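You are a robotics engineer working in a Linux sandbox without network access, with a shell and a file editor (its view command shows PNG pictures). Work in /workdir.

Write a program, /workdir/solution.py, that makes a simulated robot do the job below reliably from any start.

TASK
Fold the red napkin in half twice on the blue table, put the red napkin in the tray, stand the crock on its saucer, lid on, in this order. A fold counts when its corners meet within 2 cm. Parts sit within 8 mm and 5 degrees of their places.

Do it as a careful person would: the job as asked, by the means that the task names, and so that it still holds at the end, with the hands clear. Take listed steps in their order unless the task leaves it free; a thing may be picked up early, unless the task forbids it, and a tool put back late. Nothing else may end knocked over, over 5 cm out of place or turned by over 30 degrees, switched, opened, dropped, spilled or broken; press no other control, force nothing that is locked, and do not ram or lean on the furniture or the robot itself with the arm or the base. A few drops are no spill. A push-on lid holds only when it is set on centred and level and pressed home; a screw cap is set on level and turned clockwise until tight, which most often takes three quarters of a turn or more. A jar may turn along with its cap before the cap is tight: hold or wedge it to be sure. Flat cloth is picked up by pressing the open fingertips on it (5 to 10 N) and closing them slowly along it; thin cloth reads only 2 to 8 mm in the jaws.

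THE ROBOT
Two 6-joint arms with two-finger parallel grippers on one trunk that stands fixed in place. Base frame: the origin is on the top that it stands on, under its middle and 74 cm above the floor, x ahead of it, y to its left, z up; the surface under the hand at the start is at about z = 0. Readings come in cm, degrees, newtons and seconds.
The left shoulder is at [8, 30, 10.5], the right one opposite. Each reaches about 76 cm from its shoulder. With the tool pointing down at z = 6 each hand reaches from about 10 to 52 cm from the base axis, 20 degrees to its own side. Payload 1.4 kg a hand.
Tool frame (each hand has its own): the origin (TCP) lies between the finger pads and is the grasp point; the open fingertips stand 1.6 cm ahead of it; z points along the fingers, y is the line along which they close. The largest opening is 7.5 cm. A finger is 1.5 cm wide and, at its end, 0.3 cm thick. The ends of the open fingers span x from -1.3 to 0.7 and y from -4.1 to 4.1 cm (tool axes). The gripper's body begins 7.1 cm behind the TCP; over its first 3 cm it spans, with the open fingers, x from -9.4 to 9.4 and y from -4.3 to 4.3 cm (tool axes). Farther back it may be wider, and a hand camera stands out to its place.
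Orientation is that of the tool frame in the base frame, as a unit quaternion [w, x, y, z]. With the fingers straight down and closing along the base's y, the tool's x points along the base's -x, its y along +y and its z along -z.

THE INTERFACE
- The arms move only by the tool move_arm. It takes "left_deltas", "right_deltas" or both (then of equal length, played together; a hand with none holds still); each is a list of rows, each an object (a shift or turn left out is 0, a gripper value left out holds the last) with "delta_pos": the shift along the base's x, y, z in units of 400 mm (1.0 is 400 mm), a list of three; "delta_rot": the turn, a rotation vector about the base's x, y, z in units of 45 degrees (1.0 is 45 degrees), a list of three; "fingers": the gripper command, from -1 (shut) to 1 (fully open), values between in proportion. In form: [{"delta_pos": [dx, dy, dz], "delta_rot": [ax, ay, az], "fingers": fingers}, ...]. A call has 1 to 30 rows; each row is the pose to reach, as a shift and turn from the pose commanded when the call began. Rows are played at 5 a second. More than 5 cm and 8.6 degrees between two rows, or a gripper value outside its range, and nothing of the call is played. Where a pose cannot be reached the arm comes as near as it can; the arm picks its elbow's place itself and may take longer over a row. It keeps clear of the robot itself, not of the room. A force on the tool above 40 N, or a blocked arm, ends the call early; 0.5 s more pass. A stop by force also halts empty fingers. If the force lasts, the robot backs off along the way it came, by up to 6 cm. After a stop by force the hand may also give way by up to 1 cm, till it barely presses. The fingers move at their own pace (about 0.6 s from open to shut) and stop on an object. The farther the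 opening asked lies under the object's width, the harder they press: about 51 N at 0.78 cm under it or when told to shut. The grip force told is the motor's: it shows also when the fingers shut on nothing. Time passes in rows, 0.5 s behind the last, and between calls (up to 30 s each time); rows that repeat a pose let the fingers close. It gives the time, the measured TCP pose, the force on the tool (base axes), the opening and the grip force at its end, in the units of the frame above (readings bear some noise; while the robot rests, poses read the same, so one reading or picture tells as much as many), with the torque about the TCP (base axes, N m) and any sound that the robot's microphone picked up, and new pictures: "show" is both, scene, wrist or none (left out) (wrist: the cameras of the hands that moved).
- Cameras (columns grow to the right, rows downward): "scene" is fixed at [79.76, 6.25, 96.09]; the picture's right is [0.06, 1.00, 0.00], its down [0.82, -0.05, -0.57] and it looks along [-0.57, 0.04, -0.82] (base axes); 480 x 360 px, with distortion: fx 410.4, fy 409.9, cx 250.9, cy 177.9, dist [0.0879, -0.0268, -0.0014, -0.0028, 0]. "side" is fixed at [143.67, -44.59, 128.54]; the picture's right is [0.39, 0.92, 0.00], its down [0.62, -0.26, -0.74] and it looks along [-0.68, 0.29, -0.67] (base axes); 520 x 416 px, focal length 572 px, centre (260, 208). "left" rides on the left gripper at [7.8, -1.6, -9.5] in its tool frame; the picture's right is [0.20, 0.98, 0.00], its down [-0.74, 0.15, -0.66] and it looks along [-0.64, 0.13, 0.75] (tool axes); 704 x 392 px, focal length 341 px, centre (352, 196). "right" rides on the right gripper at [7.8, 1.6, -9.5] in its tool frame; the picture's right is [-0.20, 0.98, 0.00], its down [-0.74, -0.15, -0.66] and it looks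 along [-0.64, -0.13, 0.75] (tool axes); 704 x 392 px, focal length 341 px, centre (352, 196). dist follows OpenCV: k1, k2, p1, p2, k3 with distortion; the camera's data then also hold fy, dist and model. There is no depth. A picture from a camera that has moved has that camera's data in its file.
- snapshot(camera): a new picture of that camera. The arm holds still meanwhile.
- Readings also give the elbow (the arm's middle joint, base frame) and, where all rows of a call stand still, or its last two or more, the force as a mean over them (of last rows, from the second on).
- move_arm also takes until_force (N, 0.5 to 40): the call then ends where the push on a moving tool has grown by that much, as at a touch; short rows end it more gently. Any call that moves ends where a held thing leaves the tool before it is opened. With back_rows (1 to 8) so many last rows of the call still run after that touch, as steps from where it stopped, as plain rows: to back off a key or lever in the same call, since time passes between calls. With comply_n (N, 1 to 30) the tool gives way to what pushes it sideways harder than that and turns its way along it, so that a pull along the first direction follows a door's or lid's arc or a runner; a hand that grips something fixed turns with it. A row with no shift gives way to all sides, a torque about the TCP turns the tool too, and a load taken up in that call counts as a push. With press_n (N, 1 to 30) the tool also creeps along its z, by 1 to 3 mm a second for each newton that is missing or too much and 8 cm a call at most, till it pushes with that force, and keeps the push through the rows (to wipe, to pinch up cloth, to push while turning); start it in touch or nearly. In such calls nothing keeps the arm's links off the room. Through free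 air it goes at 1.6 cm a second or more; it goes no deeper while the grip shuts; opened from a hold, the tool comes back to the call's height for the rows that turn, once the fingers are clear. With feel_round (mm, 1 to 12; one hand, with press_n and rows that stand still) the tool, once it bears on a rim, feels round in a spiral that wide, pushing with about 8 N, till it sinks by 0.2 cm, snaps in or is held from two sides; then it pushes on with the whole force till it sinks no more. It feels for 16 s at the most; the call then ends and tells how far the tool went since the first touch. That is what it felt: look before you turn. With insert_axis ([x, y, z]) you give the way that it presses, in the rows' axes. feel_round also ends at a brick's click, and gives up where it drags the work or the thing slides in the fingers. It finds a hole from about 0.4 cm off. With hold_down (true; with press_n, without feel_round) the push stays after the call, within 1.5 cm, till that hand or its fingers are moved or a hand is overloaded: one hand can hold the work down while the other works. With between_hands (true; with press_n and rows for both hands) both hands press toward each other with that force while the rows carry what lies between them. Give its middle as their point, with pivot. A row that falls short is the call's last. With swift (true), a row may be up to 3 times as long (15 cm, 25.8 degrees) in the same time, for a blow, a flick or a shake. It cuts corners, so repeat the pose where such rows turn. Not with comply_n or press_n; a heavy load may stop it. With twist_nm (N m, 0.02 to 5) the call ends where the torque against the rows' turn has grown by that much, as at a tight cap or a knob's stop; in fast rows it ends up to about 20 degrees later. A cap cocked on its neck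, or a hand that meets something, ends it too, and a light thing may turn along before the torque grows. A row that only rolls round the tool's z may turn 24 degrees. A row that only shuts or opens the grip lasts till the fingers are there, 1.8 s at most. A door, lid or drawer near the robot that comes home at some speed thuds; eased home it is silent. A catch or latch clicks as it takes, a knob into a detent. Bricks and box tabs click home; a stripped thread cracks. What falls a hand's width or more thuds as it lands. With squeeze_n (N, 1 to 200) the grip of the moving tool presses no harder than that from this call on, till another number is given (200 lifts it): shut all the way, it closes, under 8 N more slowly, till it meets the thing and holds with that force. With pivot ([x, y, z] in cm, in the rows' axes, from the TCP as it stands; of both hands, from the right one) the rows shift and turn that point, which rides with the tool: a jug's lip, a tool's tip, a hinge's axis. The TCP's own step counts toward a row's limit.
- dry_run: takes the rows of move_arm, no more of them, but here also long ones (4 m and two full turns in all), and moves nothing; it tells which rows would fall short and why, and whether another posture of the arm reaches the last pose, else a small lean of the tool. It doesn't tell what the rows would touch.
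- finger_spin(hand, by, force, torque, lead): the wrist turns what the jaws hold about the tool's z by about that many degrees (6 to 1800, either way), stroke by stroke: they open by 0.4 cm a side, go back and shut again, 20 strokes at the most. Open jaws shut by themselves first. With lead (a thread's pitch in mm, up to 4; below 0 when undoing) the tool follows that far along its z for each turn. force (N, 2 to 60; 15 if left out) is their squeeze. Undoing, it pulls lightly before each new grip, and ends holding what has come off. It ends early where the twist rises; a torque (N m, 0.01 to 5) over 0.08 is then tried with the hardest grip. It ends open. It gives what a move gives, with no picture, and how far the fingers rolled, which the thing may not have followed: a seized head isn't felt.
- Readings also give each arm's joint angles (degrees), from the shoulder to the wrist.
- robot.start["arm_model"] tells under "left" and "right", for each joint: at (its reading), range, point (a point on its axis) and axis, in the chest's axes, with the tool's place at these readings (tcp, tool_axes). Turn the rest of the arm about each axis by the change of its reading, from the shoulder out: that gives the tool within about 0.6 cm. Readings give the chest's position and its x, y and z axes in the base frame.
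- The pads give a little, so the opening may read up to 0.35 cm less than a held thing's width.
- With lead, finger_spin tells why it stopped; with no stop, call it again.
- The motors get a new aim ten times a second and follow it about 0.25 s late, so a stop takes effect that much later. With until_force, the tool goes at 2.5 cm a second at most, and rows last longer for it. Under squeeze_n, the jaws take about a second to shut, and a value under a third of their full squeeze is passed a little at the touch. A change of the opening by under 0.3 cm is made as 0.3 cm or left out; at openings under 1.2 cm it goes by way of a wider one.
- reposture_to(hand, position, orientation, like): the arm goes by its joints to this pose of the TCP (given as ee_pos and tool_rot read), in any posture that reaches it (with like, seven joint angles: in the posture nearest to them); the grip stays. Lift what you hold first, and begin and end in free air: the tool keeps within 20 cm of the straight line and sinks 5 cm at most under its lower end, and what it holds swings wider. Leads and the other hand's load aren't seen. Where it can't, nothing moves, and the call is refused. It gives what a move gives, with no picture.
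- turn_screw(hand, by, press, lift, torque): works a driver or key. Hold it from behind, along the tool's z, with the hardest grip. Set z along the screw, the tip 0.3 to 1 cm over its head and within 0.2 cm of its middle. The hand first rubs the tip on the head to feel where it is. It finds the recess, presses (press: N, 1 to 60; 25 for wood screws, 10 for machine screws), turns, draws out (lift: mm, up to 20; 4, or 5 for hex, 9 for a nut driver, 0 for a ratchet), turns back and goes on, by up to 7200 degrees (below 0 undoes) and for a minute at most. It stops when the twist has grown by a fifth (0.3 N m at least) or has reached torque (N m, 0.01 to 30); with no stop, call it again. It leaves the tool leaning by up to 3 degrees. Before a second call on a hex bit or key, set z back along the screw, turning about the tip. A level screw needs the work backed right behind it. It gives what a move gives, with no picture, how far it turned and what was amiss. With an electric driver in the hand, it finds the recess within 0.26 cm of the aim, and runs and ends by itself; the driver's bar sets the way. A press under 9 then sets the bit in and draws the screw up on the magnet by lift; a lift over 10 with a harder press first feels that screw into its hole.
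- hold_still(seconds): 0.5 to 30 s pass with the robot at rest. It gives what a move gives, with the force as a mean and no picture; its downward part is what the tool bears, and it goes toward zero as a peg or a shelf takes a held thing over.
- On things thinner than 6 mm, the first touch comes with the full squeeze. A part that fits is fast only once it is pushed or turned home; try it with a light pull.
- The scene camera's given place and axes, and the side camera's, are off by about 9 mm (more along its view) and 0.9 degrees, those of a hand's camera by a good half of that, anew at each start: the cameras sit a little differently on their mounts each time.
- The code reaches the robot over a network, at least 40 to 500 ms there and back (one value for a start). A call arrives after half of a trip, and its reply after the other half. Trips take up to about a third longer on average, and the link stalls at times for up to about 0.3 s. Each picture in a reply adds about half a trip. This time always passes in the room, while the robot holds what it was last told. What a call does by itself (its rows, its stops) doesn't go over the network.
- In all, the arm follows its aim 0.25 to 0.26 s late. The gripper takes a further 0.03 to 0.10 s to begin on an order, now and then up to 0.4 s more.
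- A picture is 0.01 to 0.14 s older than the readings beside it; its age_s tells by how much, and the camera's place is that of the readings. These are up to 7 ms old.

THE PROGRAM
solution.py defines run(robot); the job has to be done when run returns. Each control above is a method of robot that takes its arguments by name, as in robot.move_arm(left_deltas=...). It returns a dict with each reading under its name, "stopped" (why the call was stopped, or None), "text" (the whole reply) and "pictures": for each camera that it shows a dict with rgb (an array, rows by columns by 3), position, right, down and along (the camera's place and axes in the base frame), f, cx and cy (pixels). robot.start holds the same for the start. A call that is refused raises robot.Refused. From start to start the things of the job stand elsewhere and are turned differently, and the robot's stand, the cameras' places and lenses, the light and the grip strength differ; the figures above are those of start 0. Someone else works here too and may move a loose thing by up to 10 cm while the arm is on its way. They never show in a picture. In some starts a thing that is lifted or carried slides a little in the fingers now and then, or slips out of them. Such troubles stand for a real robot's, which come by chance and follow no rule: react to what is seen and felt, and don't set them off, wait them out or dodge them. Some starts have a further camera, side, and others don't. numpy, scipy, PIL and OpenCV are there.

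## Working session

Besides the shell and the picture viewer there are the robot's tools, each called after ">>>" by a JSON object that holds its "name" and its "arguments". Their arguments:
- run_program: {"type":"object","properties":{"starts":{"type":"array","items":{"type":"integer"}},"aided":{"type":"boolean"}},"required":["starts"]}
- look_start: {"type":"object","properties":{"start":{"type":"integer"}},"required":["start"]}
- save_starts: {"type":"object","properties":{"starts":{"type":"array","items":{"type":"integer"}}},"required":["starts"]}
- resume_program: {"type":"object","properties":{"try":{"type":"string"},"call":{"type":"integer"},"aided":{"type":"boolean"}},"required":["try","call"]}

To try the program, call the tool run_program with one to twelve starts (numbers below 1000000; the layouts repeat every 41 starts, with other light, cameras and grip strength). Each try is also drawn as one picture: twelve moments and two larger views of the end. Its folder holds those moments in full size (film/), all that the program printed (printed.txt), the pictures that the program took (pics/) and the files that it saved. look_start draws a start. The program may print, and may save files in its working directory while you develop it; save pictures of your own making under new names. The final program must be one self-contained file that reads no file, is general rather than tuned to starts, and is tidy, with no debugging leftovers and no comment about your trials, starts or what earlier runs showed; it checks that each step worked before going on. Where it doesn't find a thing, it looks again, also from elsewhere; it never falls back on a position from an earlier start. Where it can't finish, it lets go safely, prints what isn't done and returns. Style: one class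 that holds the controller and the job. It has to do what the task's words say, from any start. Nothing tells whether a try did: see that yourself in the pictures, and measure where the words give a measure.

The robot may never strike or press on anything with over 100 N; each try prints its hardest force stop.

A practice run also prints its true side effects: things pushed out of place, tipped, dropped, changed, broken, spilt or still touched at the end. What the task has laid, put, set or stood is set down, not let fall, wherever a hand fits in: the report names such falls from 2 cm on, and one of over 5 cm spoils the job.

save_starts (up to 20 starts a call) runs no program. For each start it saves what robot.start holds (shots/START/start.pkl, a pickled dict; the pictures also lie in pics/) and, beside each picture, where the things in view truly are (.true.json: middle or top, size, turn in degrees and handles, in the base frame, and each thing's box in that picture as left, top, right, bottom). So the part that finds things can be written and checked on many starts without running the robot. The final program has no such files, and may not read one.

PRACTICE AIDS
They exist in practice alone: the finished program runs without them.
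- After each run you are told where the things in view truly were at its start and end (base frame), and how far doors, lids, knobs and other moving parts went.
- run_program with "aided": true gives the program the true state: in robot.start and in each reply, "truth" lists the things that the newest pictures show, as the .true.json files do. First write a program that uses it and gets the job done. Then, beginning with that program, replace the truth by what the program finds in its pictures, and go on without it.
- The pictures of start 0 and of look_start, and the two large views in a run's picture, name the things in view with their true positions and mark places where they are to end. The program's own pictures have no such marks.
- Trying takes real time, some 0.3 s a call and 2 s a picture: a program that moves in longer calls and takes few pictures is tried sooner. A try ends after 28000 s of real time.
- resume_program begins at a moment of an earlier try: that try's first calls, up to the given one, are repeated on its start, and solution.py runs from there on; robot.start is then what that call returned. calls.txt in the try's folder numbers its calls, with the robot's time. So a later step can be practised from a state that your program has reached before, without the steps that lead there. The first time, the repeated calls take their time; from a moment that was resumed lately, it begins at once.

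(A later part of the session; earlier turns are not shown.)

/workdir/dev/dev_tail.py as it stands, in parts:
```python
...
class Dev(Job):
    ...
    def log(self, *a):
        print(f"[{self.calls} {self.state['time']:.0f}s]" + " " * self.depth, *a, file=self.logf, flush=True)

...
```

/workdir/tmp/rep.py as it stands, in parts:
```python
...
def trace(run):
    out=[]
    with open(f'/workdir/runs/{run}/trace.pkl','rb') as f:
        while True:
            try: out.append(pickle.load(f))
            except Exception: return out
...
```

```bash
cd /workdir; for n in 027 028 029 030 031 032 033 034 035 036 037 038 039 040 041 042 043 044 045; do for d in runs/${n}_*; do echo "== $d"; grep " P \|  pinch" $d/log.txt | sed 's/  */ /g' | cut -c1-150 | grep -v "misfit" | tail -n +1 | head -7; done; done 2>/dev/null | head -120
```

```text
== runs/027_start1804
[9 287s] P before (2.0, 2.5) [0. 0. 0.8] [1.6 1. 0.1] [1.8 1.6 0.2] [1.5 1.1 0.2] top 2.2
[16 296s] P down (2.0, 2.5) [0. 0. 0.8] [1.6 1. 0.1] [1.8 1.6 0.2] [1.5 1.1 0.2] top 2.2
[19 298s] P pushed (2.0, 2.5) [0. 0. 0.8] [1.6 1. 0.1] [1.8 1.6 0.3] [1.5 1.1 0.2] top 2.2
[21 300s] P shut (2.0, 2.5) [0. 0. 0.8] [1.6 1. 0.1] [1.8 1.6 0.2] [1.5 1.1 0.2] top 2.2
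[23 301s] P lifted (2.0, 2.5) [0. 0. 0.8] [1.6 1. 0.1] [1.8 1.6 0.2] [1.5 1.1 0.2] top 2.2
== runs/028_start1804
[9 287s] P before (2.0, 2.5) [0. 0. 0.8] [1.6 1. 0.1] [1.8 1.6 0.2] [1.5 1.1 0.2] top 2.2
[20 302s] P pushed (1.9, 2.5) [0. 0. 0.8] [1.5 1. 0.1] [1.7 1.7 0.3] [1.4 1.1 0.2] top 2.2
[22 304s] P shut (1.9, 2.4) [0. 0. 0.8] [1.5 1. 0.1] [1.7 1.6 0.3] [1.4 1.1 0.2] top 2.2
[24 305s] P lifted (1.9, 2.5) [0. 0. 0.8] [1.5 1. 0.1] [1.7 1.7 0.3] [1.4 1.1 0.2] top 2.2
== runs/029_start1804
[9 287s] P before (2.0, 2.5) [0. 0. 0.8] [1.6 1. 0.1] [1.8 1.6 0.2] [1.5 1.1 0.2] top 2.2
== runs/030_start1804
[8 287s] P before (2.0, 2.5) [0. 0. 0.8] [1.6 1. 0.1] [1.8 1.6 0.2] [1.5 1.1 0.2] top 2.2
== runs/031_start1804
[8 287s] P before (2.0, 2.5) [0. 0. 0.8] [1.6 1. 0.1] [1.8 1.6 0.2] [1.5 1.1 0.2] top 2.2
[18 302s] P lifted (1.9, 2.5) [0. 0. 0.8] [1.5 0.9 0.1] [1.8 1.6 0.3] [1.5 1. 0.2] top 3.3
[21 315s] P held (3.1, 3.9) [0. 0. 2.] [0.8 0.4 0.7] [1.1 3.5 0.7] [-0.3 0.7 0.9] top 4.1
[27 320s] P tray (3.0, 4.3) [0. 0. 1.4] [1. 1.1 0.7] [1.1 4.1 0.7] [-0.1 1.2 0.8] top 5.2
== runs/032_start1804
[8 287s] P before (2.0, 2.5) [0. 0. 0.8] [1.6 1. 0.1] [1.8 1.6 0.2] [1.5 1.1 0.2] top 2.2
[18 300s] P lifted (1.9, 2.6) [0. 0. 0.7] [1.5 1.5 0.1] [1.7 1.9 0.3] [1.4 1.2 0.1] top 4.6
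[20 306s] P held (2.7, 5.8) [0. 0. 1.5] [1.8 0.2 0.7] [3. 4.9 0.7] [1.8 2.5 0.7] top 5.4
[28 315s] P tray (2.6, 5.7) [0. 0. 1.5] [1.7 0.2 0.7] [3. 4.8 0.7] [1.8 2.5 0.7] top 2.8
== runs/033_start1804
[8 287s] P before (2.0, 2.5) [0. 0. 0.8] [1.6 1. 0.1] [1.8 1.6 0.2] [1.5 1.1 0.2] top 2.2
[17 306s] P lifted (3.2, 5.2) [0. 0. 0.7] [1.6 1.1 0.1] [1.4 5. 0.1] [1.1 1.8 0.2] top 3.9
[19 311s] P held (6.8, 8.2) [0. 0. 1.4] [2. 0.4 0.7] [5. 6.5 0.7] [1.2 0.8 0.8] top 3.8
[25 316s] P tray (6.8, 8.3) [0. 0. 1.4] [2. 0.4 0.7] [5.2 6.4 0.7] [1.2 0.8 0.8] top 3.9
== runs/034_start1804
[8 287s] P before (2.0, 2.5) [0. 0. 0.8] [1.6 1. 0.1] [1.8 1.6 0.2] [1.5 1.1 0.2] top 2.2
[17 299s] P lifted (2.7, 4.9) [0. 0. 0.8] [1.4 1.1 0.1] [2.2 4.3 0.1] [1.4 1.7 0.1] top 3.7
[19 304s] P held (5.1, 7.1) [0. 0. 1.4] [1.7 0.6 0.7] [4.4 5.5 0.7] [1.7 1.2 0.7] top 4.1
[21 306s] P back 1.1 (5.0, 7.1) [0. 0. 1.4] [1.7 0.6 0.7] [4.5 5.4 0.7] [1.7 1.2 0.7] top 4.2
[23 307s] P back 2.6 (4.7, 6.7) [0. 0. 1.4] [1.6 0.5 0.7] [4.4 5. 0.7] [1.6 1.2 0.7] top 4.4
[25 308s] P back 3.8 (4.6, 6.7) [0. 0. 1.3] [1.6 0.7 0.7] [4.4 5. 0.7] [1.7 1.3 0.7] top 5.0
[31 314s] P tray (4.6, 6.7) [0. 0. 1.4] [1.6 0.7 0.7] [4.4 5. 0.7] [1.7 1.3 0.7] top 4.2
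== runs/035_start1804
[8 287s] P before (2.0, 2.5) [0. 0. 0.8] [1.6 1. 0.1] [1.8 1.6 0.2] [1.5 1.1 0.2] top 2.2
[17 299s] P lifted (2.3, 4.0) [0. 0. 0.8] [1.6 0.9 0.1] [2.2 3.3 0.1] [1.5 1.1 0.2] top 4.5
[19 305s] P held (4.2, 5.6) [0. 0. 1.4] [1.9 0.4 0.7] [3.6 4.2 0.7] [1.3 0.7 0.8] top 5.5
[27 316s] P tray (4.0, 5.5) [0. 0. 1.4] [1.9 0.4 0.7] [3.7 4. 0.7] [1.3 0.7 0.8] top 2.7
[34 324s] P pinched (2.7, 3.5) [0. 0. 1.3] [1.8 0.5 0.7] [0.9 3.4 1.1] [1.4 0.8 0.8] top 2.7
[37 327s] P moved (1.6, 2.4) [0. 0. 1.3] [1.8 0.4 0.7] [1.7 1.6 1.7] [1.4 0.7 0.8] top 2.9
[42 332s] P tugged (1.7, 2.4) [0. 0. 1.3] [1.9 0.2 0.7] [2. 1.3 1.7] [1.6 0.5 0.8] top 2.8
== runs/036_start1804
[8 287s] P before (2.0, 2.5) [0. 0. 0.8] [1.6 1. 0.1] [1.8 1.6 0.2] [1.5 1.1 0.2] top 2.2
[17 299s] P lifted (2.0, 2.5) [0. 0. 0.8] [1.6 1. 0.1] [1.8 1.6 0.2] [1.5 1.1 0.2] top 2.2
== runs/037_start1804
[8 287s] P before (2.0, 2.5) [0. 0. 0.8] [1.6 1. 0.1] [1.8 1.6 0.2] [1.5 1.1 0.2] top 2.2
[17 299s] P lifted (1.9, 2.5) [0. 0. 0.8] [1.5 0.9 0.1] [1.7 1.7 0.2] [1.5 1.1 0.2] top 2.2
== runs/038_start1804
[8 287s] P before (2.0, 2.5) [0. 0. 0.8] [1.6 1. 0.1] [1.8 1.6 0.2] [1.5 1.1 0.2] top 2.2
[36 315s] P table (1.8, 2.1) [0. 0. 0.5] [1.4 1.1 0.1] [1.3 0.9 0.8] [1.6 1.3 0.1] top 2.1
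[45 330s] pinch left [33.4, 8.5] at [33.8 6.03 0.25] op 5.0 y [-0.2, 1.0, -0.1] z [0.0, -0.1, -1.0] w 0.18 corner 2 at 14.0
== runs/039_start1804
[8 287s] P before (2.0, 2.5) [0. 0. 0.8] [1.6 1. 0.1] [1.8 1.6 0.2] [1.5 1.1 0.2] top 2.2
[18 303s] pinch left [33.1, 9.7] at [33.72 7.4 0.23] op 5.0 y [-0.3, 1.0, -0.1] z [0.0, -0.1, -1.0] w 0.18 corner 2 at 14.5
== runs/040_start1804
[8 287s] P before (2.0, 2.5) [0. 0. 0.8] [1.6 1. 0.1] [1.8 1.6 0.2] [1.5 1.1 0.2] top 2.2
[19 301s] P pinched (2.5, 3.5) [0. 0. 1.3] [ 1.9 -1.1 0.1] [0.9 2.2 0.3] [1.1 1.4 0.2] top 4.5
[22 302s] P lifted (6.3, 8.6) [0. 0. 2.9] [ 2.9 -4.8 0.1] [1.7 1. 6.3] [1.1 1.4 4.9] top 11.9
[25 306s] P above (14.0, 17.3) 0-1 [ 0.3 13.2] z 4.9 0.1 at [44.3 28.9] 3-2 [-0.3 0. ] z 6.2 7.8 at [46.3 44.3] top 13.2
[28 309s] P low (11.1, 14.5) 0-1 [-0.1 11.1] z 1.1 0.1 at [44.3 28.9] 3-2 [-0.6 -0.9] z 1.1 2.2 at [46.6 43.1] top 6.9
[30 311s] P down (11.2, 13.8) 0-1 [-0.5 11.2] z 0.9 0.3 at [44.5 29. ] 3-2 [-0.6 -1.3] z 0.7 1.1 at [47. 42.5] top 5.4
[32 314s] P opened (9.7, 11.6) [0. 0. 0.8] [-0.1 -9.7 0.1] [2.8 1.5 1.1] [2. 0. 0.7] top 5.6
== runs/041_start1804
[9 287s] P before (2.0, 2.5) [44. -2.8 0.1] [42.4 -3.8 0.8] [43.9 -2.7 0.2] [44.2 -2.2 0.2]
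[18 305s] P tip [37.72 51.78 2.77]
[25 311s] P tray (3.8, 5.3) [42.5 36.1 0.7] [40.6 36.1 1.5] [42.2 36.5 0.8] [44.7 39.4 0.7]
[32 321s] P shoved 2.0 F 8 (3.8, 5.4) [42.8 34.3 0.7] [40.9 34.2 1.5] [42.5 34.7 0.8] [45. 37.6 0.7]
[34 322s] P shoved 3.7 F 7 (3.3, 4.8) [43.1 33.6 0.7] [41.3 33.6 2.1] [42.1 33.6 0.8] [45.2 36.1 0.7]
[36 324s] P shoved 4.9 F 9 (2.7, 4.5) [43.1 33.6 0.6] [41.5 33.6 2.4] [42. 33.6 1.1] [45.4 35.1 0.7]
[38 325s] P shoved 6.3 F 8 (2.5, 4.1) [43. 33.6 0.6] [41.7 33.6 2.3] [42.2 33.6 1.3] [45.5 34. 0.7]
== runs/042_start1804
[9 287s] P before (2.0, 2.5) [44. -2.8 0.1] [42.4 -3.8 0.8] [43.9 -2.7 0.2] [44.2 -2.2 0.2]
[20 300s] P pinched (3.2, 7.0) [44.1 -3.1 0.1] [42.5 -3.9 0.9] [39.2 -0.2 1.1] [40.2 1.4 3.7]
[22 304s] P hung (10.2, 28.5) [25.3 20.1 3. ] [34.2 15.1 2.5] [24.2 9.1 26.5] [24.2 11.3 28.9]
[25 312s] P laid (7.2, 26.6) [51. 42.8 0.1] [53. 36.1 1.9] [31.2 51.2 2.7] [32.2 52.3 5.5]
[34 322s] P tray (7.2, 30.9) [51. 42.8 0.1] [53. 36.1 2. ] [31.1 52.1 2.9] [29.6 56.3 1.8]
== runs/043_start1804
[9 287s] P before (2.0, 2.5) [44. -2.8 0.1] [42.4 -3.8 0.8] [43.9 -2.7 0.2] [44.2 -2.2 0.2]
[16 298s] P force [8.1, -3.3, 15.6] [42.4 -1.93 0.22] [ 0.11 -0.01 -0.99]
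[17 300s] P force [4.2, 0.1, 13.2] [41.4 -1.67 0.17] [ 0.13 -0.09 -0.99]
[20 301s] P pinched (3.2, 5.5) [43.7 -2.7 0.1] [42.3 -3.7 0.7] [41.9 -1.6 1.3] [39.4 0.4 1.5]
[22 305s] P hung (25.8, 28.2) [34.4 15.9 2.1] [34.7 11.8 1.3] [28.5 5.6 2.2] [23.8 10. 27.2]
== runs/044_start1804
[9 287s] P before (2.0, 2.5) [44. -2.8 0.1] BCD uv [-0.6 1.8 0.8] [0.1 0.1 0.2] [ 0.5 -0.3 0.2] top 2.2
[19 301s] P pinched (3.1, 3.3) [41.5 -3.3 0.8] BCD uv [1.3 1.6 3.1] [ 1.8 -0.6 2.9] [ 2.2 -1.4 2.9] top 4.3
[21 303s] P pulled (2.7, 5.0) [43.2 -3.4 0.1] BCD uv [-0.5 2.1 1.7] [ 0.9 -0.1 3.4] [ 2.3 -1. 4.4] top 5.5
[39 327s] P smoothed (1.8, 2.4) [43.1 -2.6 0.1] BCD uv [-0.7 1.7 0.9] [-0.1 0.1 0.1] [ 0.3 -0.6 0.7] top 2.0
[46 337s] P lifted (3.2, 4.8) [45. -3.2 0.1] BCD uv [-0.9 1.5 0.8] [-0.1 0.1 0.1] [ 2.7 -1.6 0.1] top 3.3
[48 342s] P held (6.2, 7.8) [46.5 38. 0.7] BCD uv [-0.6 1.5 1.3] [ 0.2 -0.1 0.7] [ 5.6 -3.1 0.7] top 4.1
[55 348s] P tray (5.7, 7.4) [46.5 38. 0.7] BCD uv [-0.6 1.5 1.3] [ 0.2 -0.1 0.7] [ 5. -3.3 0.7] top 2.7
== runs/045_start1804
[9 287s] P before (2.0, 2.5) [44. -2.8 0.1] [42.4 -3.8 0.8] [43.9 -2.7 0.2] [44.2 -2.2 0.2]
[15 297s] P force [2.3, -2.3, 10.1] [36.28 -3.58 0.26] [-0.03 0.02 -1. ]
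[16 299s] P force [1.3, -3.5, 7.7] [35.96 -2.2 0.28] [-0.04 -0.04 -1. ]
[19 300s] P pinched (4.0, 5.1) [43.1 -1.8 0.1] [38.8 -2.5 1.7] [42.1 -0.5 2.8] [43.1 0.1 2.8]
[21 303s] P hung (21.3, 25.4) [37.3 0.7 0.7] [37.6 10.9 19.4] [39.3 13.8 21.6] [39.5 15.8 21. ]
```

```bash
cd /workdir; ls -d dev_bak*; grep -n "def fold_again" -A28 dev_bak026/p6_fold.py | cut -c1-170; for d in runs/026_*; do echo "== $d"; sed -n '/> fold_again/,$p' $d/log.txt | grep " P \|  pinch" | sed 's/  */ /g; s/ y \[.*\] w / w /' | cut -c1-150 | head -4; done
```

```text
dev_bak014
dev_bak015
dev_bak016
dev_bak017
dev_bak018
dev_bak022
dev_bak024
dev_bak025
dev_bak037
dev_bak053
dev_bak060
== runs/026_start1804
[174 244s] pinch left [30.4, 26.4] at [30.76 23.44 0.13] op 6.0 w 0.31 corner 2 at 6.4
[176 244s] P pinched (2.0, 30.0) 0-1 [-1.7 -0.3] z 1.2 0.1 at [44. -1.1] 3-2 [ 1.4 -1. ] z 2.9 2.1 at [35.1 27.5] top 3.1
[181 250s] P held (2.1, 9.7) [0. 0. 1.2] [1.6 0.7 0.1] [-2.9 7.7 5.1] [-2.3 6.4 6.2] top 6.2
[185 254s] P released (1.7, 2.2) [0. 0. 0.8] [1.5 0.9 0.1] [1.4 1.7 0.4] [1.3 1. 0.2] top 2.3
== runs/026_start1806
[198 289s] pinch left [35.5, 26.3] at [35.35 23.36 -0.07] op 6.0 w 0.21 corner 3 at 5.9
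[200 289s] P pinched (4.3, 31.1) 1-2 [ 0.2 -1.3] z 0.1 1.4 at [43.3 -1.9] 0-3 [0.7 2.7] z 0.3 3.6 at [39.7 25. ] top 4.0
[205 294s] P held (3.6, 10.7) [0. 0. 5.1] [ 3.8 -8.7 0.1] [ 3.6 -7.4 1.4] [-0.1 -3.4 6.2] top 6.2
[209 298s] P released (1.7, 1.8) [0. 0. 0.9] [ 0. -1.1 0.1] [ 0. -0.1 0.8] [-0.4 -1.6 0.1] top 2.4
== runs/026_start1807
[174 237s] pinch left [33.1, 23.0] at [33.62 20.08 0.01] op 6.0 w 0.22 corner 0 at 5.4
[176 237s] P pinched (1.4, 27.7) 0-1 [-0.4 -1.3] z 2.5 3.0 at [38.7 22.7] 3-2 [-0.3 -0.7] z 0.7 0.9 at [46.2 -3.3] top 4.2
[181 243s] P held (0.9, 6.6) [0. 0. 4.9] [0.8 0.5 5. ] [ 3.8 -3.2 1. ] [ 3.5 -3.7 0.7] top 6.0
[185 246s] P released (2.3, 2.4) [0. 0. 1.9] [ 1.8 -1.5 1.7] [1.5 0.4 0.5] [ 1.4 -0.1 0.6] top 2.4
== runs/026_start1809
[262 393s] pinch left [39.4, 31.1] at [39.48 28.16 -0.08] op 6.0 w 0.36 corner 3 at 6.1
[264 393s] P pinched (2.0, 29.4) 0-1 [ 0. -0.5] z 1.3 1.2 at [48.1 3.2] 3-2 [-0.4 -0.6] z 2.1 0.2 at [44.4 31.8] top 3.7
[268 398s] P held (2.1, 8.6) [0. 0. 1.3] [0. 0.6 1.2] [-2. 6.9 4.7] [-3.6 6.3 5.9] top 5.9
[272 402s] P released (1.4, 1.6) [0. 0. 1.] [0.2 0.4 0.9] [0.6 1.1 2. ] [-0.1 0.1 1.4] top 2.1
== runs/026_start1813
[193 285s] pinch right [32.9, 6.7] at [32.5 3.94 0.37] op 6.0 w 0.28 corner 1 at 4.3
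[195 285s] P pinched (1.6, 28.3) 1-2 [-1.2 -0.9] z 1.9 1.5 at [37.2 6.2] 0-3 [-0.2 -1.2] z 0.1 0.1 at [ 36.6 -20.9] top 3.1
[198 290s] P held (3.9, 5.7) [0. 0. 0.1] [-2.9 2.8 4.2] [0.8 2.3 3.1] [0.3 1. 0.1] top 7.0
[202 293s] P released (2.5, 2.7) [0. 0. 0.1] [-1.5 0.2 0.9] [ 0.3 -1.6 0.8] [0.4 1. 0.2] top 3.0
== runs/026_start1815
[207 294s] pinch left [35.3, 15.2] at [34.55 12.42 0.07] op 6.0 w 0.32 corner 1 at 4.9
[209 294s] P pinched (1.9, 29.7) 1-2 [-0.9 0.2] z 1.1 2.8 at [39.6 13.4] 0-3 [ 0.1 -1. ] z 0.1 0.5 at [ 35.7 -14.9] top 4.3
[213 299s] P held (2.0, 10.3) [0. 0. 0.1] [-3.1 9. 4.1] [-1.9 8.1 5.4] [-0.1 0.8 0.5] top 6.3
[217 303s] P released (0.9, 2.4) [0. 0. 0.1] [1.2 0.8 1.5] [1.4 0.3 2. ] [-0.1 0.8 0.5] top 2.4
== runs/026_start1817
[205 287s] pinch left [33.8, 31.6] at [34.51 28.81 0.12] op 6.0 w 0.4 corner 1 at 5.7
[207 287s] P pinched (2.6, 29.7) 1-2 [-1.5 0. ] z 0.7 2.8 at [39. 33.1] 0-3 [1.6 0. ] z 0.1 1.2 at [47.8 5.9] top 3.4
[211 292s] P held (2.5, 8.9) [0. 0. 0.1] [-4.4 6.5 4.4] [-3.4 5.3 6.4] [-1.6 0.1 1.2] top 6.4
[215 295s] P released (2.4, 2.8) [0. 0. 0.1] [-1. 1.6 2.2] [-0.1 -0.2 0.9] [-1.3 -0.1 1. ] top 2.8
== runs/026_start1819
[175 314s] pinch left [31.2, 21.3] at [31.23 18.35 -0.01] op 6.0 w 0.37 corner 1 at 6.9
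[177 314s] P pinched (2.2, 30.0) 1-2 [-0.5 0.6] z 2.4 3.2 at [37. 21.] 0-3 [ 1.7 -1. ] z 0.1 1.1 at [39.6 -6.9] top 4.0
[181 320s] P held (2.5, 10.6) [0. 0. 0.1] [-3.8 8.6 5.1] [-2.2 6.8 5.8] [-1.7 0.9 1.1] top 6.1
[185 325s] P released (8.3, 9.4) [0. 0. 0.1] [-3.4 8.7 1. ] [0.9 1.7 2.1] [-1.6 0.8 1. ] top 3.0
== runs/026_start1825
== runs/026_start1826
[198 319s] pinch left [30.6, 22.1] at [30.82 19.26 -0.12] op 6.0 w 0.3 corner 3 at 6.7
[200 319s] P pinched (2.0, 28.7) 0-1 [-1.9 -0.2] z 1.3 0.8 at [38.7 -6.7] 3-2 [-0.1 -0.4] z 2.3 1.7 at [36.6 21.8] top 3.3
[205 326s] P held (2.0, 8.3) [0. 0. 1.3] [1.8 0.7 0.8] [-0.3 7.2 5.5] [-0.9 7. 5.4] top 6.1
[209 330s] P released (1.6, 2.1) [0. 0. 0.8] [1.7 0.8 0.9] [2. 0.7 1. ] [1.4 0.3 1.4] top 2.9
== runs/026_start1831
== runs/026_start1834
[218 325s] pinch right [31.0, 4.9] at [31.12 2.15 0.38] op 6.0 w 0.63 corner 0 at 6.4
[220 325s] P pinched (0.8, 29.4) 0-1 [-0.8 0. ] z 0.1 0.1 at [36.7 5. ] 3-2 [-0.2 0.5] z 0.5 0.9 at [ 39.1 -24.2] top 2.6
[224 331s] P held (0.7, 5.1) [0. 0. 2.8] [0.5 0.4 2.6] [ 1.3 -4.3 0.8] [ 1.1 -3.7 0.5] top 6.3
[228 335s] P released (1.0, 1.4) [0. 0. 1.] [ 0.4 -0.6 1.8] [ 0.9 -0.5 0.9] [0.8 0. 0.6] top 3.5grep: dev_bak026/p6_fold.py: No such file or directory
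```

```bash
cd /workdir; for s in 1855 1861; do echo == $s; grep " P \| X \|Error\|WATCH" runs/060_start$s/log.txt | cut -c1-170 | sed 's/  */ /g' | head -14; done; cat tmp/sv.py | head -40; cat tmp/mp.py
```

```text
== 1855
[297 545s] P doubled folded 3.1 [1.2 2.8 1. 0.4] [-0.1 0.4 0.9 0.1]
[313 573s] P doubled mapped 3.2 [1.1 2.9 1. 0.4] [-0.2 0.4 0.9 0.1]
[324 593s] P doubled mapped 3.5 [1.4 3.2 1. 0.4] [-0.1 0.4 0.9 0.1]
[340 620s] P doubled mapped 2.6 [0.7 2. 1.7 0.2] [0.1 0.3 0.6 0.1]
[340 620s] P misfit 0 [-0.01 0.64] sides [15.7 32. 16.1 30.4] ragged 0.7
[340 620s] P misfit 3 [0.28 0.24] sides [15.7 32. 16.1 30.4] ragged 0.7
== 1861
[247 426s] P doubled folded 3.9 [0.6 3.5 2. 0.3] [ 0.2 -0.3 0.5 0.7]
[262 453s] P doubled mapped 4.2 [0.5 3.8 1.8 0.1] [ 0.4 -0.3 0.5 0.7]
[277 478s] P doubled mapped 4.1 [0.3 3.9 1.4 0.1] [ 0.5 -0.2 0.4 0.6]
[277 478s] P misfit 0 [-0.27 2.43] sides [16.8 31.5 15.4 30.6] ragged 0.9
[277 478s] P misfit 3 [ 0.4 -0.79] sides [16.8 31.5 15.4 30.6] ragged 0.9
[277 478s] P tug doubled [ 2.2 -1.06]
[298 512s] P doubled mapped 3.1 [1. 2.8 1.3 0.5] [ 0.4 -0.2 0.4 0.5]
[298 512s] P misfit 0 [6.06 0.77] sides [15.7 31.7 15.9 30. ] ragged 0.5
[298 512s] P misfit 3 [-0.17 -0.15] sides [15.7 31.7 15.9 30. ] ragged 0.5
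[298 512s] P tug doubled [3.31 5.13]
[320 550s] P doubled mapped 3.0 [0.3 2.8 1.4 0.5] [ 1.2 -0.8 0.2 0.7]
[320 550s] P misfit 0 [-0.63 2.44] sides [15.5 30.4 16. 31.3] ragged 1.0
[320 550s] P misfit 3 [ 1.2 -0.19] sides [15.5 30.4 16. 31.3] ragged 1.0
[320 550s] P tug doubled [ 2.01 -1.53]
# sv.py RUNGLOB COLS PX [stage] : maps at each misfit with box, estimate and truth
exec(open('/workdir/tmp/rep.py').read())
ims=[]; px=int(sys.argv[3])
for run in sorted(glob.glob('/workdir/runs/'+sys.argv[1])):
    run=run.split('/')[-1]; last=None
    for t in trace(run):
        if t[0]=='shape': last=Shape(*t[2])
        if t[0]=='ev' and t[2]=='misfit' and (len(sys.argv)<5 or t[3]['stage'] in sys.argv[4].split(',')):
            d=t[3]; box=d['box']; k=d['k']; span=24 if d['size'][0]<20 else 14; c=box.mean(0) if span==24 else box[k]+4*diagonal(box,k)
            if len(sys.argv)>5 and not (int(sys.argv[5])<=t[1]<=int(sys.argv[6])): continue
            n=int(span/CELL); im=np.full((n,n,3),(120,70,40),np.uint8); o=last.cells[0]+np.round((c-span/2-last.cells[0])/CELL)*CELL
            ij=np.round((last.cells-o)/CELL).astype(int); ok=((ij>=0)&(ij<n)).all(1); r=last.red[ok]; lo,hi=np.percentile(last.red,[3,97]); g=np.clip((hi-r)/(hi-lo),0,1)*220+20
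            im[tuple(ij[ok].T)]=np.c_[g,g,np.full(len(g),240)]
            im=cv2.resize(im,(px,px),interpolation=cv2.INTER_LINEAR); P=lambda p:tuple(int(x) for x in (((p[:2]-o)/CELL+.5)*px/n)[::-1])
            cv2.polylines(im,[np.array([P(b) for b in box])],True,(0,255,255),1)
            for i,cc in enumerate(d['C']): cv2.circle(im,P(cc),3,(0,200,0),-1); cv2.putText(im,str(i),P(cc),0,.45,(0,0,0),1)
            if d['found'] is not None: cv2.arrowedLine(im,P(d['found'][0]),P(d['found'][0]+d['found'][1]),(255,0,0),2)
            cv2.putText(im,f"{run[1:3]}_{run[9:]}:{t[1]}",(2,12),0,.45,(255,255,255),1); ims.append(im)
cols=int(sys.argv[2]); ims+=[np.zeros_like(ims[0])]*(-len(ims)%cols)
cv2.imwrite('/workdir/tmp/m.png',np.vstack([np.hstack(ims[i:i+cols]) for i in range(0,len(ims),cols)]))
# mp.py RUN COLS H name[:x0,y0,x1,y1] ... : montage of pictures (cropped), each scaled to height H
import cv2,numpy as np,glob,sys
d=glob.glob(f'/workdir/runs/{sys.argv[1]}*')[0]; cols,H=int(sys.argv[2]),int(sys.argv[3]); ims=[]
for a in sys.argv[4:]:
    n,*c=a.split(':'); im=cv2.imread(glob.glob(f'{d}/pics/{n}*.png')[0])
    if c: x0,y0,x1,y1=map(int,c[0].split(',')); im=im[y0:y1,x0:x1]
    im=cv2.resize(im,(im.shape[1]*H//im.shape[0],H),interpolation=cv2.INTER_CUBIC); cv2.putText(im,n,(3,14),0,0.5,(0,255,255),1); ims.append(im)
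rows=[np.hstack(ims[i:i+cols]) for i in range(0,len(ims),cols)]; W=max(r.shape[1] for r in rows)
cv2.imwrite('/workdir/tmp/m.png',np.vstack([np.pad(r,((0,0),(0,W-r.shape[1]),(0,0))) for r in rows]))
```

```bash
cd /workdir; for s in 1855 1861 1882; do python3 - <<E
exec(open('/workdir/tmp/rep.py').read())
tr=[t for t in trace('060_start$s') if t[0]=='view']
files={n:iter(sorted(glob.glob(f'/workdir/runs/060_start$s/pics/*_{n}.png'),key=lambda f:int(f.split('/')[-1].split('_')[0]))[-sum(t[2]==n for t in tr):]) for n in ('left','right','scene','side')}
out=[(t[1],next(files[t[2]]).split('/')[-1][:-4]) for t in tr]
lo,hi={1855:(270,341),1861:(220,278),1882:(145,203)}[$s]
print($s,[o for o in out if lo<=o[0]<=hi])
E
done; grep -n "< spread\|pinch\|> smooth" runs/060_start1882/log.txt | cut -c1-140
```

```text
1855 [(275, '312_right'), (276, '313_scene'), (278, '315_right'), (280, '317_scene'), (288, '325_scene'), (290, '327_scene'), (297, '334_scene'), (306, '343_right'), (307, '344_scene'), (309, '346_right'), (311, '348_left'), (313, '350_right'), (321, '358_right'), (322, '359_scene'), (324, '361_right'), (333, '370_right'), (334, '371_scene'), (336, '373_right'), (338, '375_right'), (340, '377_left')]
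1861 [(225, '259_right'), (226, '260_scene'), (228, '262_right'), (230, '264_left'), (232, '266_scene'), (238, '272_scene'), (240, '274_scene'), (247, '281_scene'), (257, '291_right'), (258, '292_scene'), (260, '294_left'), (262, '296_right'), (270, '304_right'), (271, '305_scene'), (273, '307_left'), (275, '309_right'), (277, '311_left')]
1882 [(148, '174_left'), (149, '175_scene'), (151, '177_left'), (153, '179_left'), (155, '181_scene'), (162, '188_scene'), (164, '190_scene'), (171, '197_scene'), (180, '206_left'), (181, '207_scene'), (183, '209_left'), (185, '211_right'), (187, '213_left'), (195, '222_left'), (196, '223_scene'), (198, '225_left'), (200, '227_right'), (202, '229_right')]
8:[31 54s]   pinch left [37.8, 18.8] at [36.76 20.44  0.03] op 4.0 y [-0.6, 0.8, 0.0] z [-0.0, 0.0, -1.0] w 0.12 corner 0 at 1.9
11:[45 88s]   pinch right [33.4, 5.0] at [33.09  6.98  0.27] op 4.0 y [-0.2, 1.0, 0.0] z [-0.0, 0.0, -1.0] w 0.28 corner 2 at 0.5
19:[63 126s]   pinch left [37.5, 20.3] at [35.65 19.88 -0.03] op 4.0 y [1.0, 0.2, -0.0] z [-0.0, -0.0, -1.0] w 0.16 corner 3 at 0.5
31:[92 187s]   pinch right [36.7, 1.9] at [35.56  3.42  0.15] op 4.0 y [-0.5, 0.8, 0.0] z [-0.0, 0.0, -1.0] w 0.16 corner 1 at 0.5
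32:[92 187s]   pinch left [43.4, 30.4] at [41.67 29.53 -0.24] op 4.0 y [-0.9, -0.4, 0.0] z [-0.0, -0.0, -1.0] w 0.0 corner 0 at 2.8
37:[104 206s]   pinch left [44.9, 29.1] at [43.09 28.17 -0.17] op 4.0 y [-0.8, -0.5, 0.0] z [0.0, -0.1, -1.0] w 0.08 corner 0 at 1.9
42:[116 227s]   pinch left [45.2, 28.4] at [43.05 27.32 -0.22] op 5.0 y [-0.9, -0.4, 0.0] z [-0.0, -0.0, -1.0] w 0.16 corner 0 at 0.3
49:[133 262s]  > smooth (([51.9, 34.1] [-0.7, -0.7]))
50:[140 278s]  > smooth (([20.5, 35.5] [0.7, -0.7]) ([18.9, 3.7] [0.7, 0.7]))
53:[153 302s] < spread (shape984 [[48.8, 35.5], [18.1, 35.1], [18.1, 3.3], [49.7, 4.2]] {r:([19.0, 4.4] [0.7, 0.7]) l:([19.0, 33.6] [0.8, -0
56:[161 320s]   pinch right [19.0, 4.4] at [20.46  5.76  0.41] op 4.0 y [-0.7, -0.7, -0.0] z [-0.0, 0.1, -1.0] w 0.16 corner 1 at 1.4
57:[161 320s]   pinch left [19.0, 33.6] at [20.93 32.99  0.18] op 4.0 y [-0.9, 0.4, -0.0] z [0.0, -0.0, -1.0] w 0.16 corner 0 at 1.6
68:[187 367s]  > smooth (([46.0, 34.9] [-0.7, -0.7]) ([47.2, 3.8] [-0.7, 0.7]))
92:[266 517s]  > smooth (([60.1, 8.1] [-1.0, 0.3]))
98:[275 533s]  > smooth (([59.3, 8.8] [-1.0, 0.2]))
```

```bash
cd /workdir; rm -f tmp/m.png; python3 - <<'E'
import cv2,numpy as np
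L=[('1855','312_right'),('1855','315_right'),('1855','370_right'),('1855','377_left'),('1861','264_left'),('1861','307_left'),('1882','179_left'),('1882','229_right')]
ims=[cv2.imread(f'runs/060_start{s}/pics/{n}.png') for s,n in L]
for i,(s,n) in zip(ims,L): cv2.putText(i,s+' '+n,(3,16),0,0.6,(0,255,255),2)
cv2.imwrite('tmp/m.png',np.vstack([np.hstack(ims[i:i+2]) for i in range(0,8,2)]))
E
```

```text
(no output)
```

View /workdir/tmp/m.png

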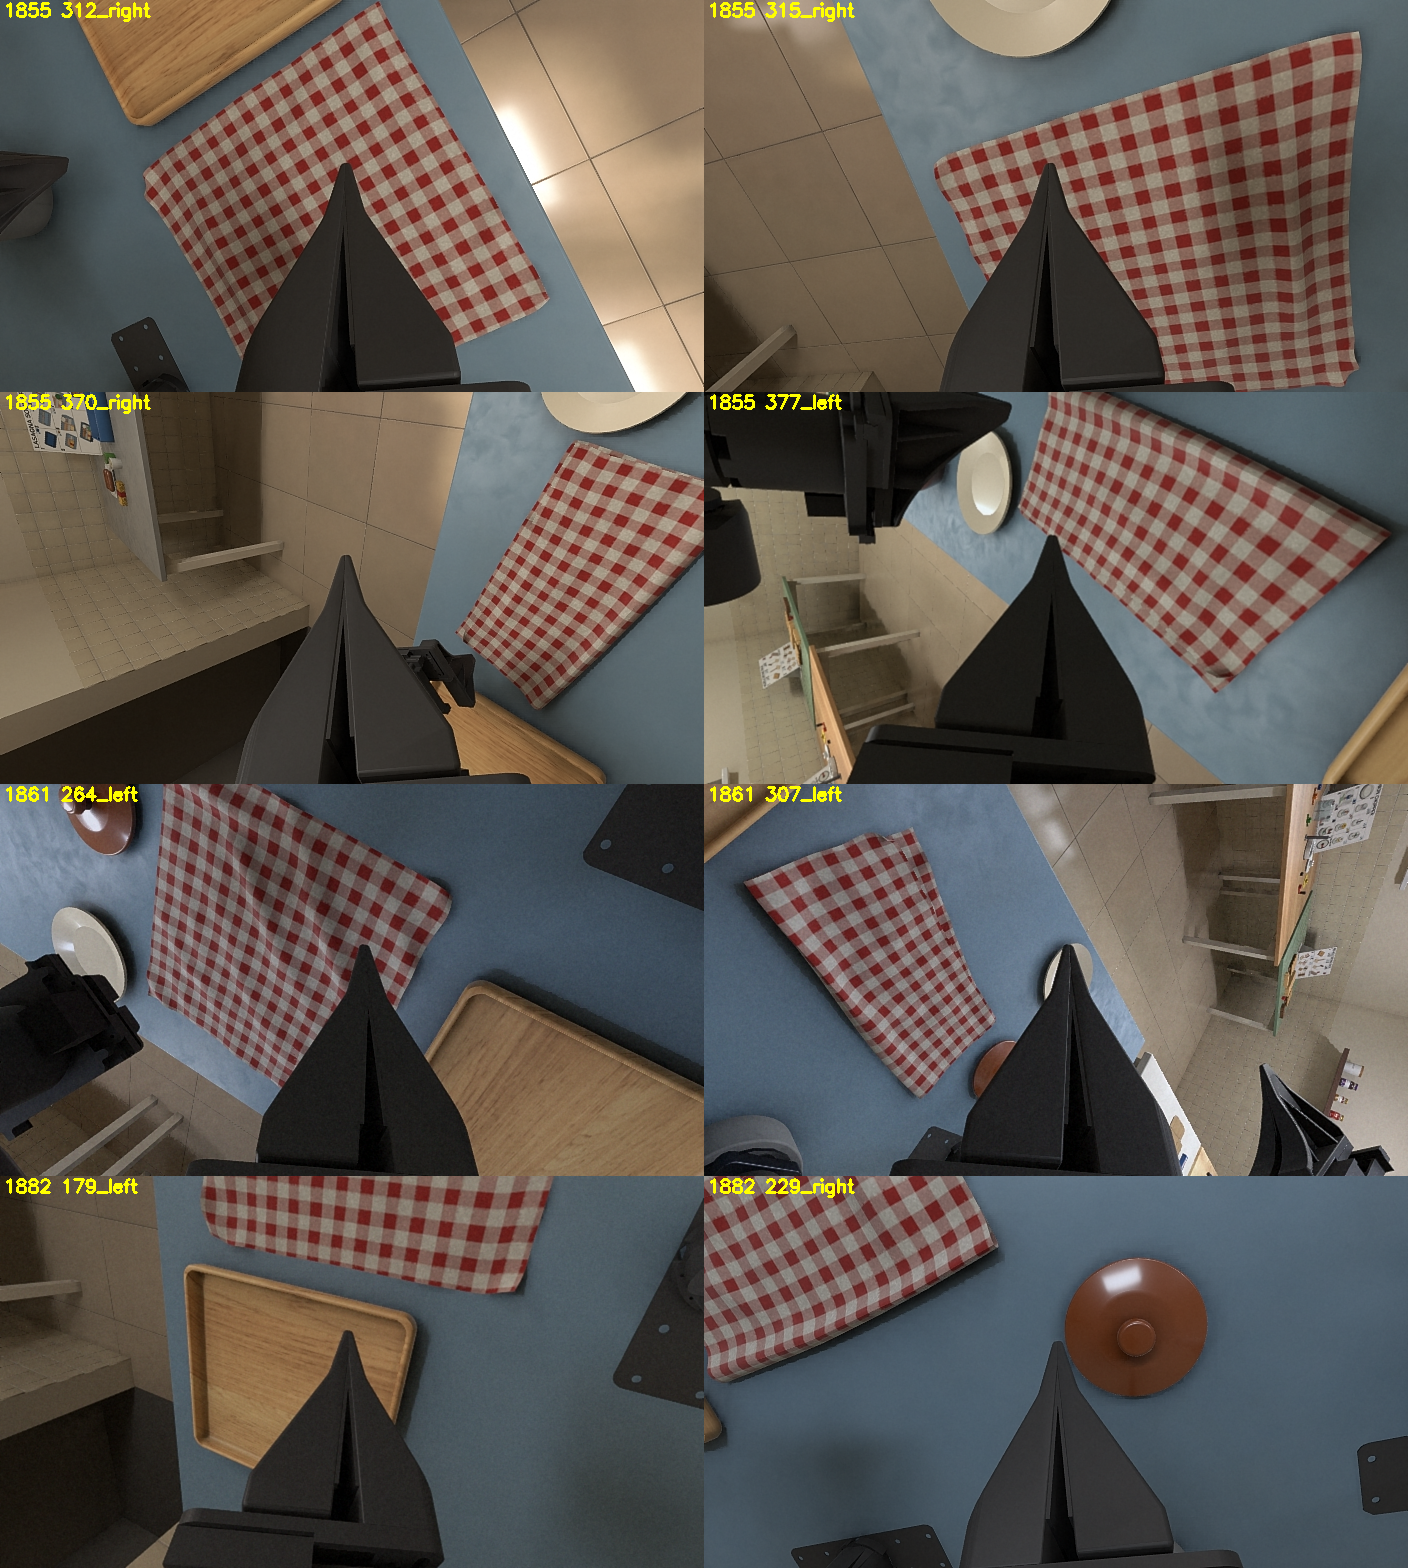

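```bash
cd /workdir; cat > tmp/lg.sh <<'E'
#!/bin/bash
# lg.sh RUNGLOB : compact log
for d in runs/$1; do echo "== $d"; grep -v "nap \|let_go\|errors\|place err\| P \| < \|> lay_out\|> open_out" $d/log.txt | sed 's/ y \[.*\] w / w /; s/ at \[.*\] op/ op/; s/  */ /g; s/map area/A/; s/\([0-9]\.[0-9]\)[0-9]/\1/g' | cut -c1-${W:-175} | sed -n "${2:-1,60}p"; done
E
chmod +x tmp/lg.sh; tmp/lg.sh 060_start1852 1,26; tmp/lg.sh 060_start1851 1,22; tmp/lg.sh 060_start1862 1,60
```

```text
== runs/060_start1852
[21 24s] zone [38. 16.5 0. ] 0.0 left ()
[21 24s] > spread
[26 32s] A 269 box [[41.2, 23.6], [26.0, 26.4], [24.4, 3.1], [41.2, -8.1]] sides [15.5 23.3 20.2 31.7] blunt [ 1.2 6.4 0.9 13.7] ragged 6.3
[26 32s] > draw_out shape269
[33 44s] pinch left [29.1, 0.9] op 4.0 w 0.1 corner 3 at 0.4
[41 61s] A 484 box [[43.4, 40.7], [27.7, 40.3], [26.1, 2.9], [43.4, 2.1]] sides [15.7 37.5 17.3 38.5] blunt [8.0 1.3 6.4 4.2] ragged 5.3
[47 72s] pinch right [36.9, 3.2] op 4.0 w 0.2 corner 1 at 0.3
[59 92s] A 697 box [[25.5, 35.9], [-12.0, 9.2], [26.7, -5.3], [45.3, 17.1]] sides [46.0 41.2 29.1 27.3] blunt [ 2.5 29.9 0.3 0.3] ragged 13.3
[65 104s] pinch left [44.5, 15.9] op 4.0 w 0.1 corner 0 at 1.2
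[71 118s] moved tray [38.0, 45.0, 1.1] [38.1, 45.3, 1.1] tilt 0
[78 130s] A 804 box [[47.7, 33.0], [21.4, 32.2], [20.6, 1.9], [47.1, 1.0]] sides [26.3 30.2 26.4 32.0] blunt [0.7 0.3 2.4 0.2] ragged 2.4
[87 143s] A 839 box [[47.8, 33.2], [21.1, 32.8], [21.1, 1.2], [46.8, 0.8]] sides [26.6 31.6 25.6 32.4] blunt [0.3 0.8 0.3 0.1] ragged 0.6
[87 143s] > take_side {r:([22.2, 1.9] [0.7, 0.7]) l:([22.5, 31.6] [0.7, -0.7])}
[93 164s] pinch right [22.2, 1.9] op 4.0 w 0.1 corner 1 at 2.3
[93 164s] pinch left [22.5, 31.6] op 4.0 w 0.1 corner 0 at 2.6
[106 188s] A 820 box [[47.5, 33.4], [21.1, 32.7], [24.3, 0.5], [50.7, 4.1]] sides [26.4 32.3 26.6 29.5] blunt [0.1 0.8 0.0 0.2 ] ragged 0.6
[106 188s] > take_side {r:([24.9, 1.3] [0.6, 0.8]) l:([22.5, 31.5] [0.7, -0.7])}
[112 209s] pinch right [24.9, 1.3] op 4.0 w 0.1 corner 1 at 2.1
[112 209s] pinch left [22.5, 31.5] op 4.0 w 0.1 corner 0 at 3.1
[125 233s] A 823 box [[48.1, 33.1], [21.4, 33.1], [24.1, 1.0], [50.6, 3.6]] sides [26.6 32.2 26.6 29.6] blunt [0.1 1.2 0.2 0.1] ragged 0.8
[125 233s] > take_side {r:([24.6, 1.5] [0.6, 0.8]) l:([22.7, 31.3] [0.7, -0.7])}
[131 253s] pinch right [24.6, 1.5] op 4.0 w 0.1 corner 1 at 2.1
[131 253s] pinch left [22.7, 31.3] op 4.0 w 0.2 corner 0 at 3.2
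[137 266s] ! move_arm ["right hand out of reach, approached as far as the arm can: row 1 (row 1: the arm can't take that pose from this posture; short by 0.0 cm and 3.0 degree
[144 277s] A 822 box [[48.4, 33.1], [21.8, 33.1], [23.2, 1.3], [49.8, 3.1]] sides [26.5 31.8 26.6 30.0] blunt [0.1 0.7 0.2 0.1] ragged 0.3
[144 277s] > take_side {r:([23.9, 2.2] [0.7, 0.7]) l:([23.0, 31.8] [0.7, -0.7])}
== runs/060_start1851
[21 23s] zone [ 35. -20. 0.] 5.0 right ()
[21 23s] > spread
[26 33s] A 204 box [[31.5, 43.8], [15.9, 45.4], [11.9, 28.8], [27.2, 27.7]] sides [15.7 17.1 15.2 16.6] blunt [2.3 1.1 1.4 5.8] ragged 5.2
[26 33s] > draw_out shape204
[33 47s] pinch left [27.5, 43.5] op 4.0 w 0.1 corner 1 at 2.4
[44 70s] A 224 box [[43.5, -4.3], [25.7, -12.6], [37.6, -27.8], [44.6, -17.8]] sides [19.6 19.2 12.2 13.4] blunt [3.0 1.0 1.7 0.1] ragged 1.4
[50 80s] pinch right [38.9, -25.1] op 4.0 w 0.1 corner 1 at 3.2
[60 100s] A 709 box [[47.3, -13.9], [24.9, -0.7], [24.9, -55.1], [39.2, -55.1]] sides [25.9 54.4 14.2 42.0] blunt [8.4 4.0 4.8 0.1] ragged 6.1
[65 112s] pinch left [28.5, -4.0] op 4.0 w 0.1 corner 3 at 0.3
[70 121s] moved soup crock [18.5, -1.3, 3.3] [14.2, -2.1, 3.3] tilt 0
[76 132s] A 604 box [[20.2, 1.0], [4.2, -19.5], [19.7, -41.2], [42.3, -21.2]] sides [25.9 26.6 30.2 31.3] blunt [ 0.5 12.2 3.5 1.1 ] ragged 9.2
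[82 143s] pinch right [40.2, -20.2] op 4.0 w 0.1 corner 0 at 1.5
[95 169s] A 843 box [[44.9, -5.5], [18.4, -6.7], [20.2, -37.7], [46.9, -36.5]] sides [26.5 31.0 26.7 31.1] blunt [0.2 0.2 0.3 0.0] ragged 1.1
[101 176s] WATCH {'crock': array([13.9, -1.8, 0. ])}
[103 181s] A 853 box [[44.6, -5.0], [17.7, -6.6], [20.8, -39.5], [46.6, -36.6]] sides [26.9 33.0 25.9 31.5] blunt [0.0 1.0 0.8 0.8] ragged 1.2
[103 181s] zone [ 35. -20.5 0. ] 0.0 right ()
[112 194s] A 841 box [[45.0, -5.0], [17.8, -6.3], [21.0, -38.2], [46.9, -36.1]] sides [27.2 32.0 25.9 31.1] blunt [0.2 1.2 1.0 0.1] ragged 0.8
[119 208s] pinch left [44.1, -5.8] op 4.0 w 0.1 corner 2 at 0.5
[125 219s] pinch right [45.5, -32.9] op 4.0 w 0.1 corner 1 at 2.2
[126 219s] ! move_arm ['stopped in row 17 (left hand): the held thing left the tool; the commanded pose is now the measured one']
[126 224s] X lay_out the napkin slipped out of the fingers
[126 224s] X open_out the napkin slipped out of the fingers
== runs/060_start1862
[21 25s] zone [ 33. -15.5 0. ] 0.0 right ('crock',)
[21 25s] > make_way crock
[21 25s] > park crock 
[23 31s] locate crock right [20.8 -9.6 0. ] err [ 0.2 -0.2] foot [0.0, 6.5] tilt 0
[23 31s] > move crock [6.0, -12.5, 0.0]
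[25 34s] moved soup crock [20.6, -9.4, 3.3] [14.8, -8.9, 3.3] tilt 0
[45 58s] locate crock right [14.9 -9.1 0. ] err [ 0.1 -0.2] foot [0.0, 6.5] tilt 0
[45 58s] > move crock [6.0, -12.5, 0.0]
[56 74s] moved soup crock [14.8, -8.9, 3.3] [15.2, -9.0, 3.5] tilt 4
[57 76s] moved soup crock [15.2, -9.0, 3.5] [15.0, -9.5, 4.4] tilt 2
[58 77s] moved soup crock [15.0, -9.5, 4.4] [15.4, -9.0, 5.5] tilt 3
[59 78s] moved soup crock [15.4, -9.0, 5.5] [6.6, -12.4, 5.8] tilt 2
[61 81s] moved soup crock [6.5, -12.5, 5.8] [6.3, -12.7, 5.6] tilt 2
[62 82s] moved soup crock [6.3, -12.7, 5.6] [6.2, -12.5, 5.2] tilt 3
[63 84s] moved soup crock [6.2, -12.5, 5.2] [6.2, -12.3, 5.0] tilt 3
[65 85s] moved soup crock [6.2, -12.3, 5.0] [6.2, -12.2, 3.4] tilt 3
[65 88s] down right [ 7.8 -17.0 5.5] lag [ 0.2 -0.3 0.9] F [2.3, 2.1, 11.7] w 0.7
[65 88s] down [6.2, -12.2, 3.4] [-0.1, 7.0] 3
[68 93s] > spread
[71 96s] A 205 box [[29.8, 50.2], [11.5, 44.1], [15.6, 29.6], [30.7, 35.1]] sides [19.3 14.9 16.0 15.1] blunt [4.7 0.2 0.5 0.6] ragged 5.4
[71 96s] > draw_out shape205
[78 112s] pinch left [29.4, 35.7] op 4.0 w 0.1 corner 0 at 0.7
[89 136s] A 189 box [[40.2, -7.2], [25.6, -0.7], [26.0, -17.5], [38.3, -20.6]] sides [15.9 16.7 12.7 13.5] blunt [2.4 0.8 1.8 1.9] ragged 3.1
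[95 147s] pinch right [26.6, -2.3] op 4.0 w 0.1 corner 2 at 0.9
[103 166s] A 344 box [[42.9, -7.3], [27.7, 4.1], [22.7, -35.1], [29.8, -36.8]] sides [18.9 39.4 7.2 32.3 ] blunt [4.4 6.8 0.4 5.3] ragged 3.9
[111 181s] pinch left [33.9, -1.2] op 4.0 w 0.2 corner 0 at 1.2
[123 203s] A 488 box [[22.4, 7.7], [12.5, -1.7], [17.8, -33.1], [39.1, -21.2]] sides [13.6 31.8 24.4 33.4 ] blunt [3.4 1.0 3.2 4.6] ragged 4.1
[129 216s] pinch right [35.5, -17.0] op 4.0 w 0.1 corner 1 at 0.8
[143 243s] A 752 box [[40.1, 3.4], [17.2, 1.4], [18.0, -29.7], [44.3, -27.1]] sides [22.9 31.1 26.3 30.8] blunt [0.5 2.3 0.2 0.3] ragged 1.9
[153 260s] A 754 box [[40.3, 3.3], [17.4, 1.3], [18.3, -29.8], [44.0, -27.6]] sides [22.9 31.0 25.8 31.0] blunt [0.4 1.5 0.0 0.2] ragged 0.7
[153 260s] > take_side {l:([39.4, 2.2] [-0.6, -0.8]) r:([43.0, -26.9] [-0.8, 0.6])}
[160 278s] pinch left [39.4, 2.2] op 4.0 w 0.1 corner 3 at 1.0
[160 278s] pinch right [43.0, -26.9] op 4.0 w 0.1 corner 2 at 1.3
[173 302s] A 975 box [[47.5, 3.2], [16.3, 1.1], [17.3, -30.9], [48.4, -28.9]] sides [31.3 31.9 31.1 32.0] blunt [2.8 2.3 0.7 0.9] ragged 1.6
[173 302s] > take_side {l:([18.8, -1.1] [0.8, -0.6]) r:([18.4, -29.5] [0.7, 0.7])}
[179 321s] pinch left [18.8, -1.1] op 4.0 w 0.1 corner 3 at 1.4
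[179 321s] pinch right [18.4, -29.5] op 4.0 w 0.1 corner 2 at 2.1
[196 354s] A 975 box [[46.4, 1.8], [15.8, 0.8], [17.1, -30.8], [48.9, -29.6]] sides [30.5 31.6 31.8 31.5] blunt [1.4 1.4 0.6 0.9 ] ragged 1.1
[196 354s] > smooth (([46.4, 1.8] [-0.7, -0.7]))
[203 369s] > smooth (([15.8, 0.8] [0.7, -0.7]))
[217 394s] A 953 box [[46.5, 2.0], [16.0, 0.1], [16.7, -30.7], [48.4, -29.4]] sides [30.5 30.8 31.6 31.4] blunt [1.6 1.5 0.9 1.1] ragged 1.1
[217 394s] > smooth (([46.5, 2.0] [-0.7, -0.7]))
[225 410s] > smooth (([16.0, 0.1] [0.7, -0.7]))
[241 439s] A 956 box [[46.2, 2.0], [16.4, 0.0], [16.4, -30.6], [49.0, -29.2]] sides [29.9 30.6 32.6 31.3] blunt [1.2 1.4 0.9 1.3] ragged 0.9
[241 439s] > fold_once [[46.2, 2.0], [16.4, 0.0], [16.4, -30.6], [49.0, -29.2]] {l:([18.4, -1.3] [0.7, -0.8]) r:([17.2, -29.1] [0.7, 0.7])}
[243 443s] > take_side {l:([18.4, -1.3] [0.7, -0.8]) r:([17.2, -29.1] [0.7, 0.7])}
[249 456s] pinch left [18.4, -1.3] op 4.0 w 0.1 corner 3 at 1.2
[249 456s] pinch right [17.2, -29.1] op 4.0 w 0.0 corner 2 at 3.1
[255 461s] A 904 box [[45.9, 1.4], [14.2, 2.3], [15.1, -30.5], [45.9, -27.7]] sides [31.7 32.7 30.8 29.0] blunt [1.0 3.9 1.3 0.6 ] ragged 4.4
[261 473s] pinch right [18.5, -28.6] op 4.0 w 0.0 corner 2 at 5.5
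[267 479s] A 917 box [[45.9, 1.4], [14.2, 2.3], [15.1, -29.9], [45.6, -28.9]] sides [31.6 32.2 30.5 30.3] blunt [1.0 4. 1.2 0.3] ragged 4.0
[273 491s] pinch right [16.6, -27.9] op 5.0 w 0.1 corner 2 at 1.2
[273 491s] X fold_once the napkin was not taken by its corners
[273 491s] > put_down
[276 495s] real 1386
```

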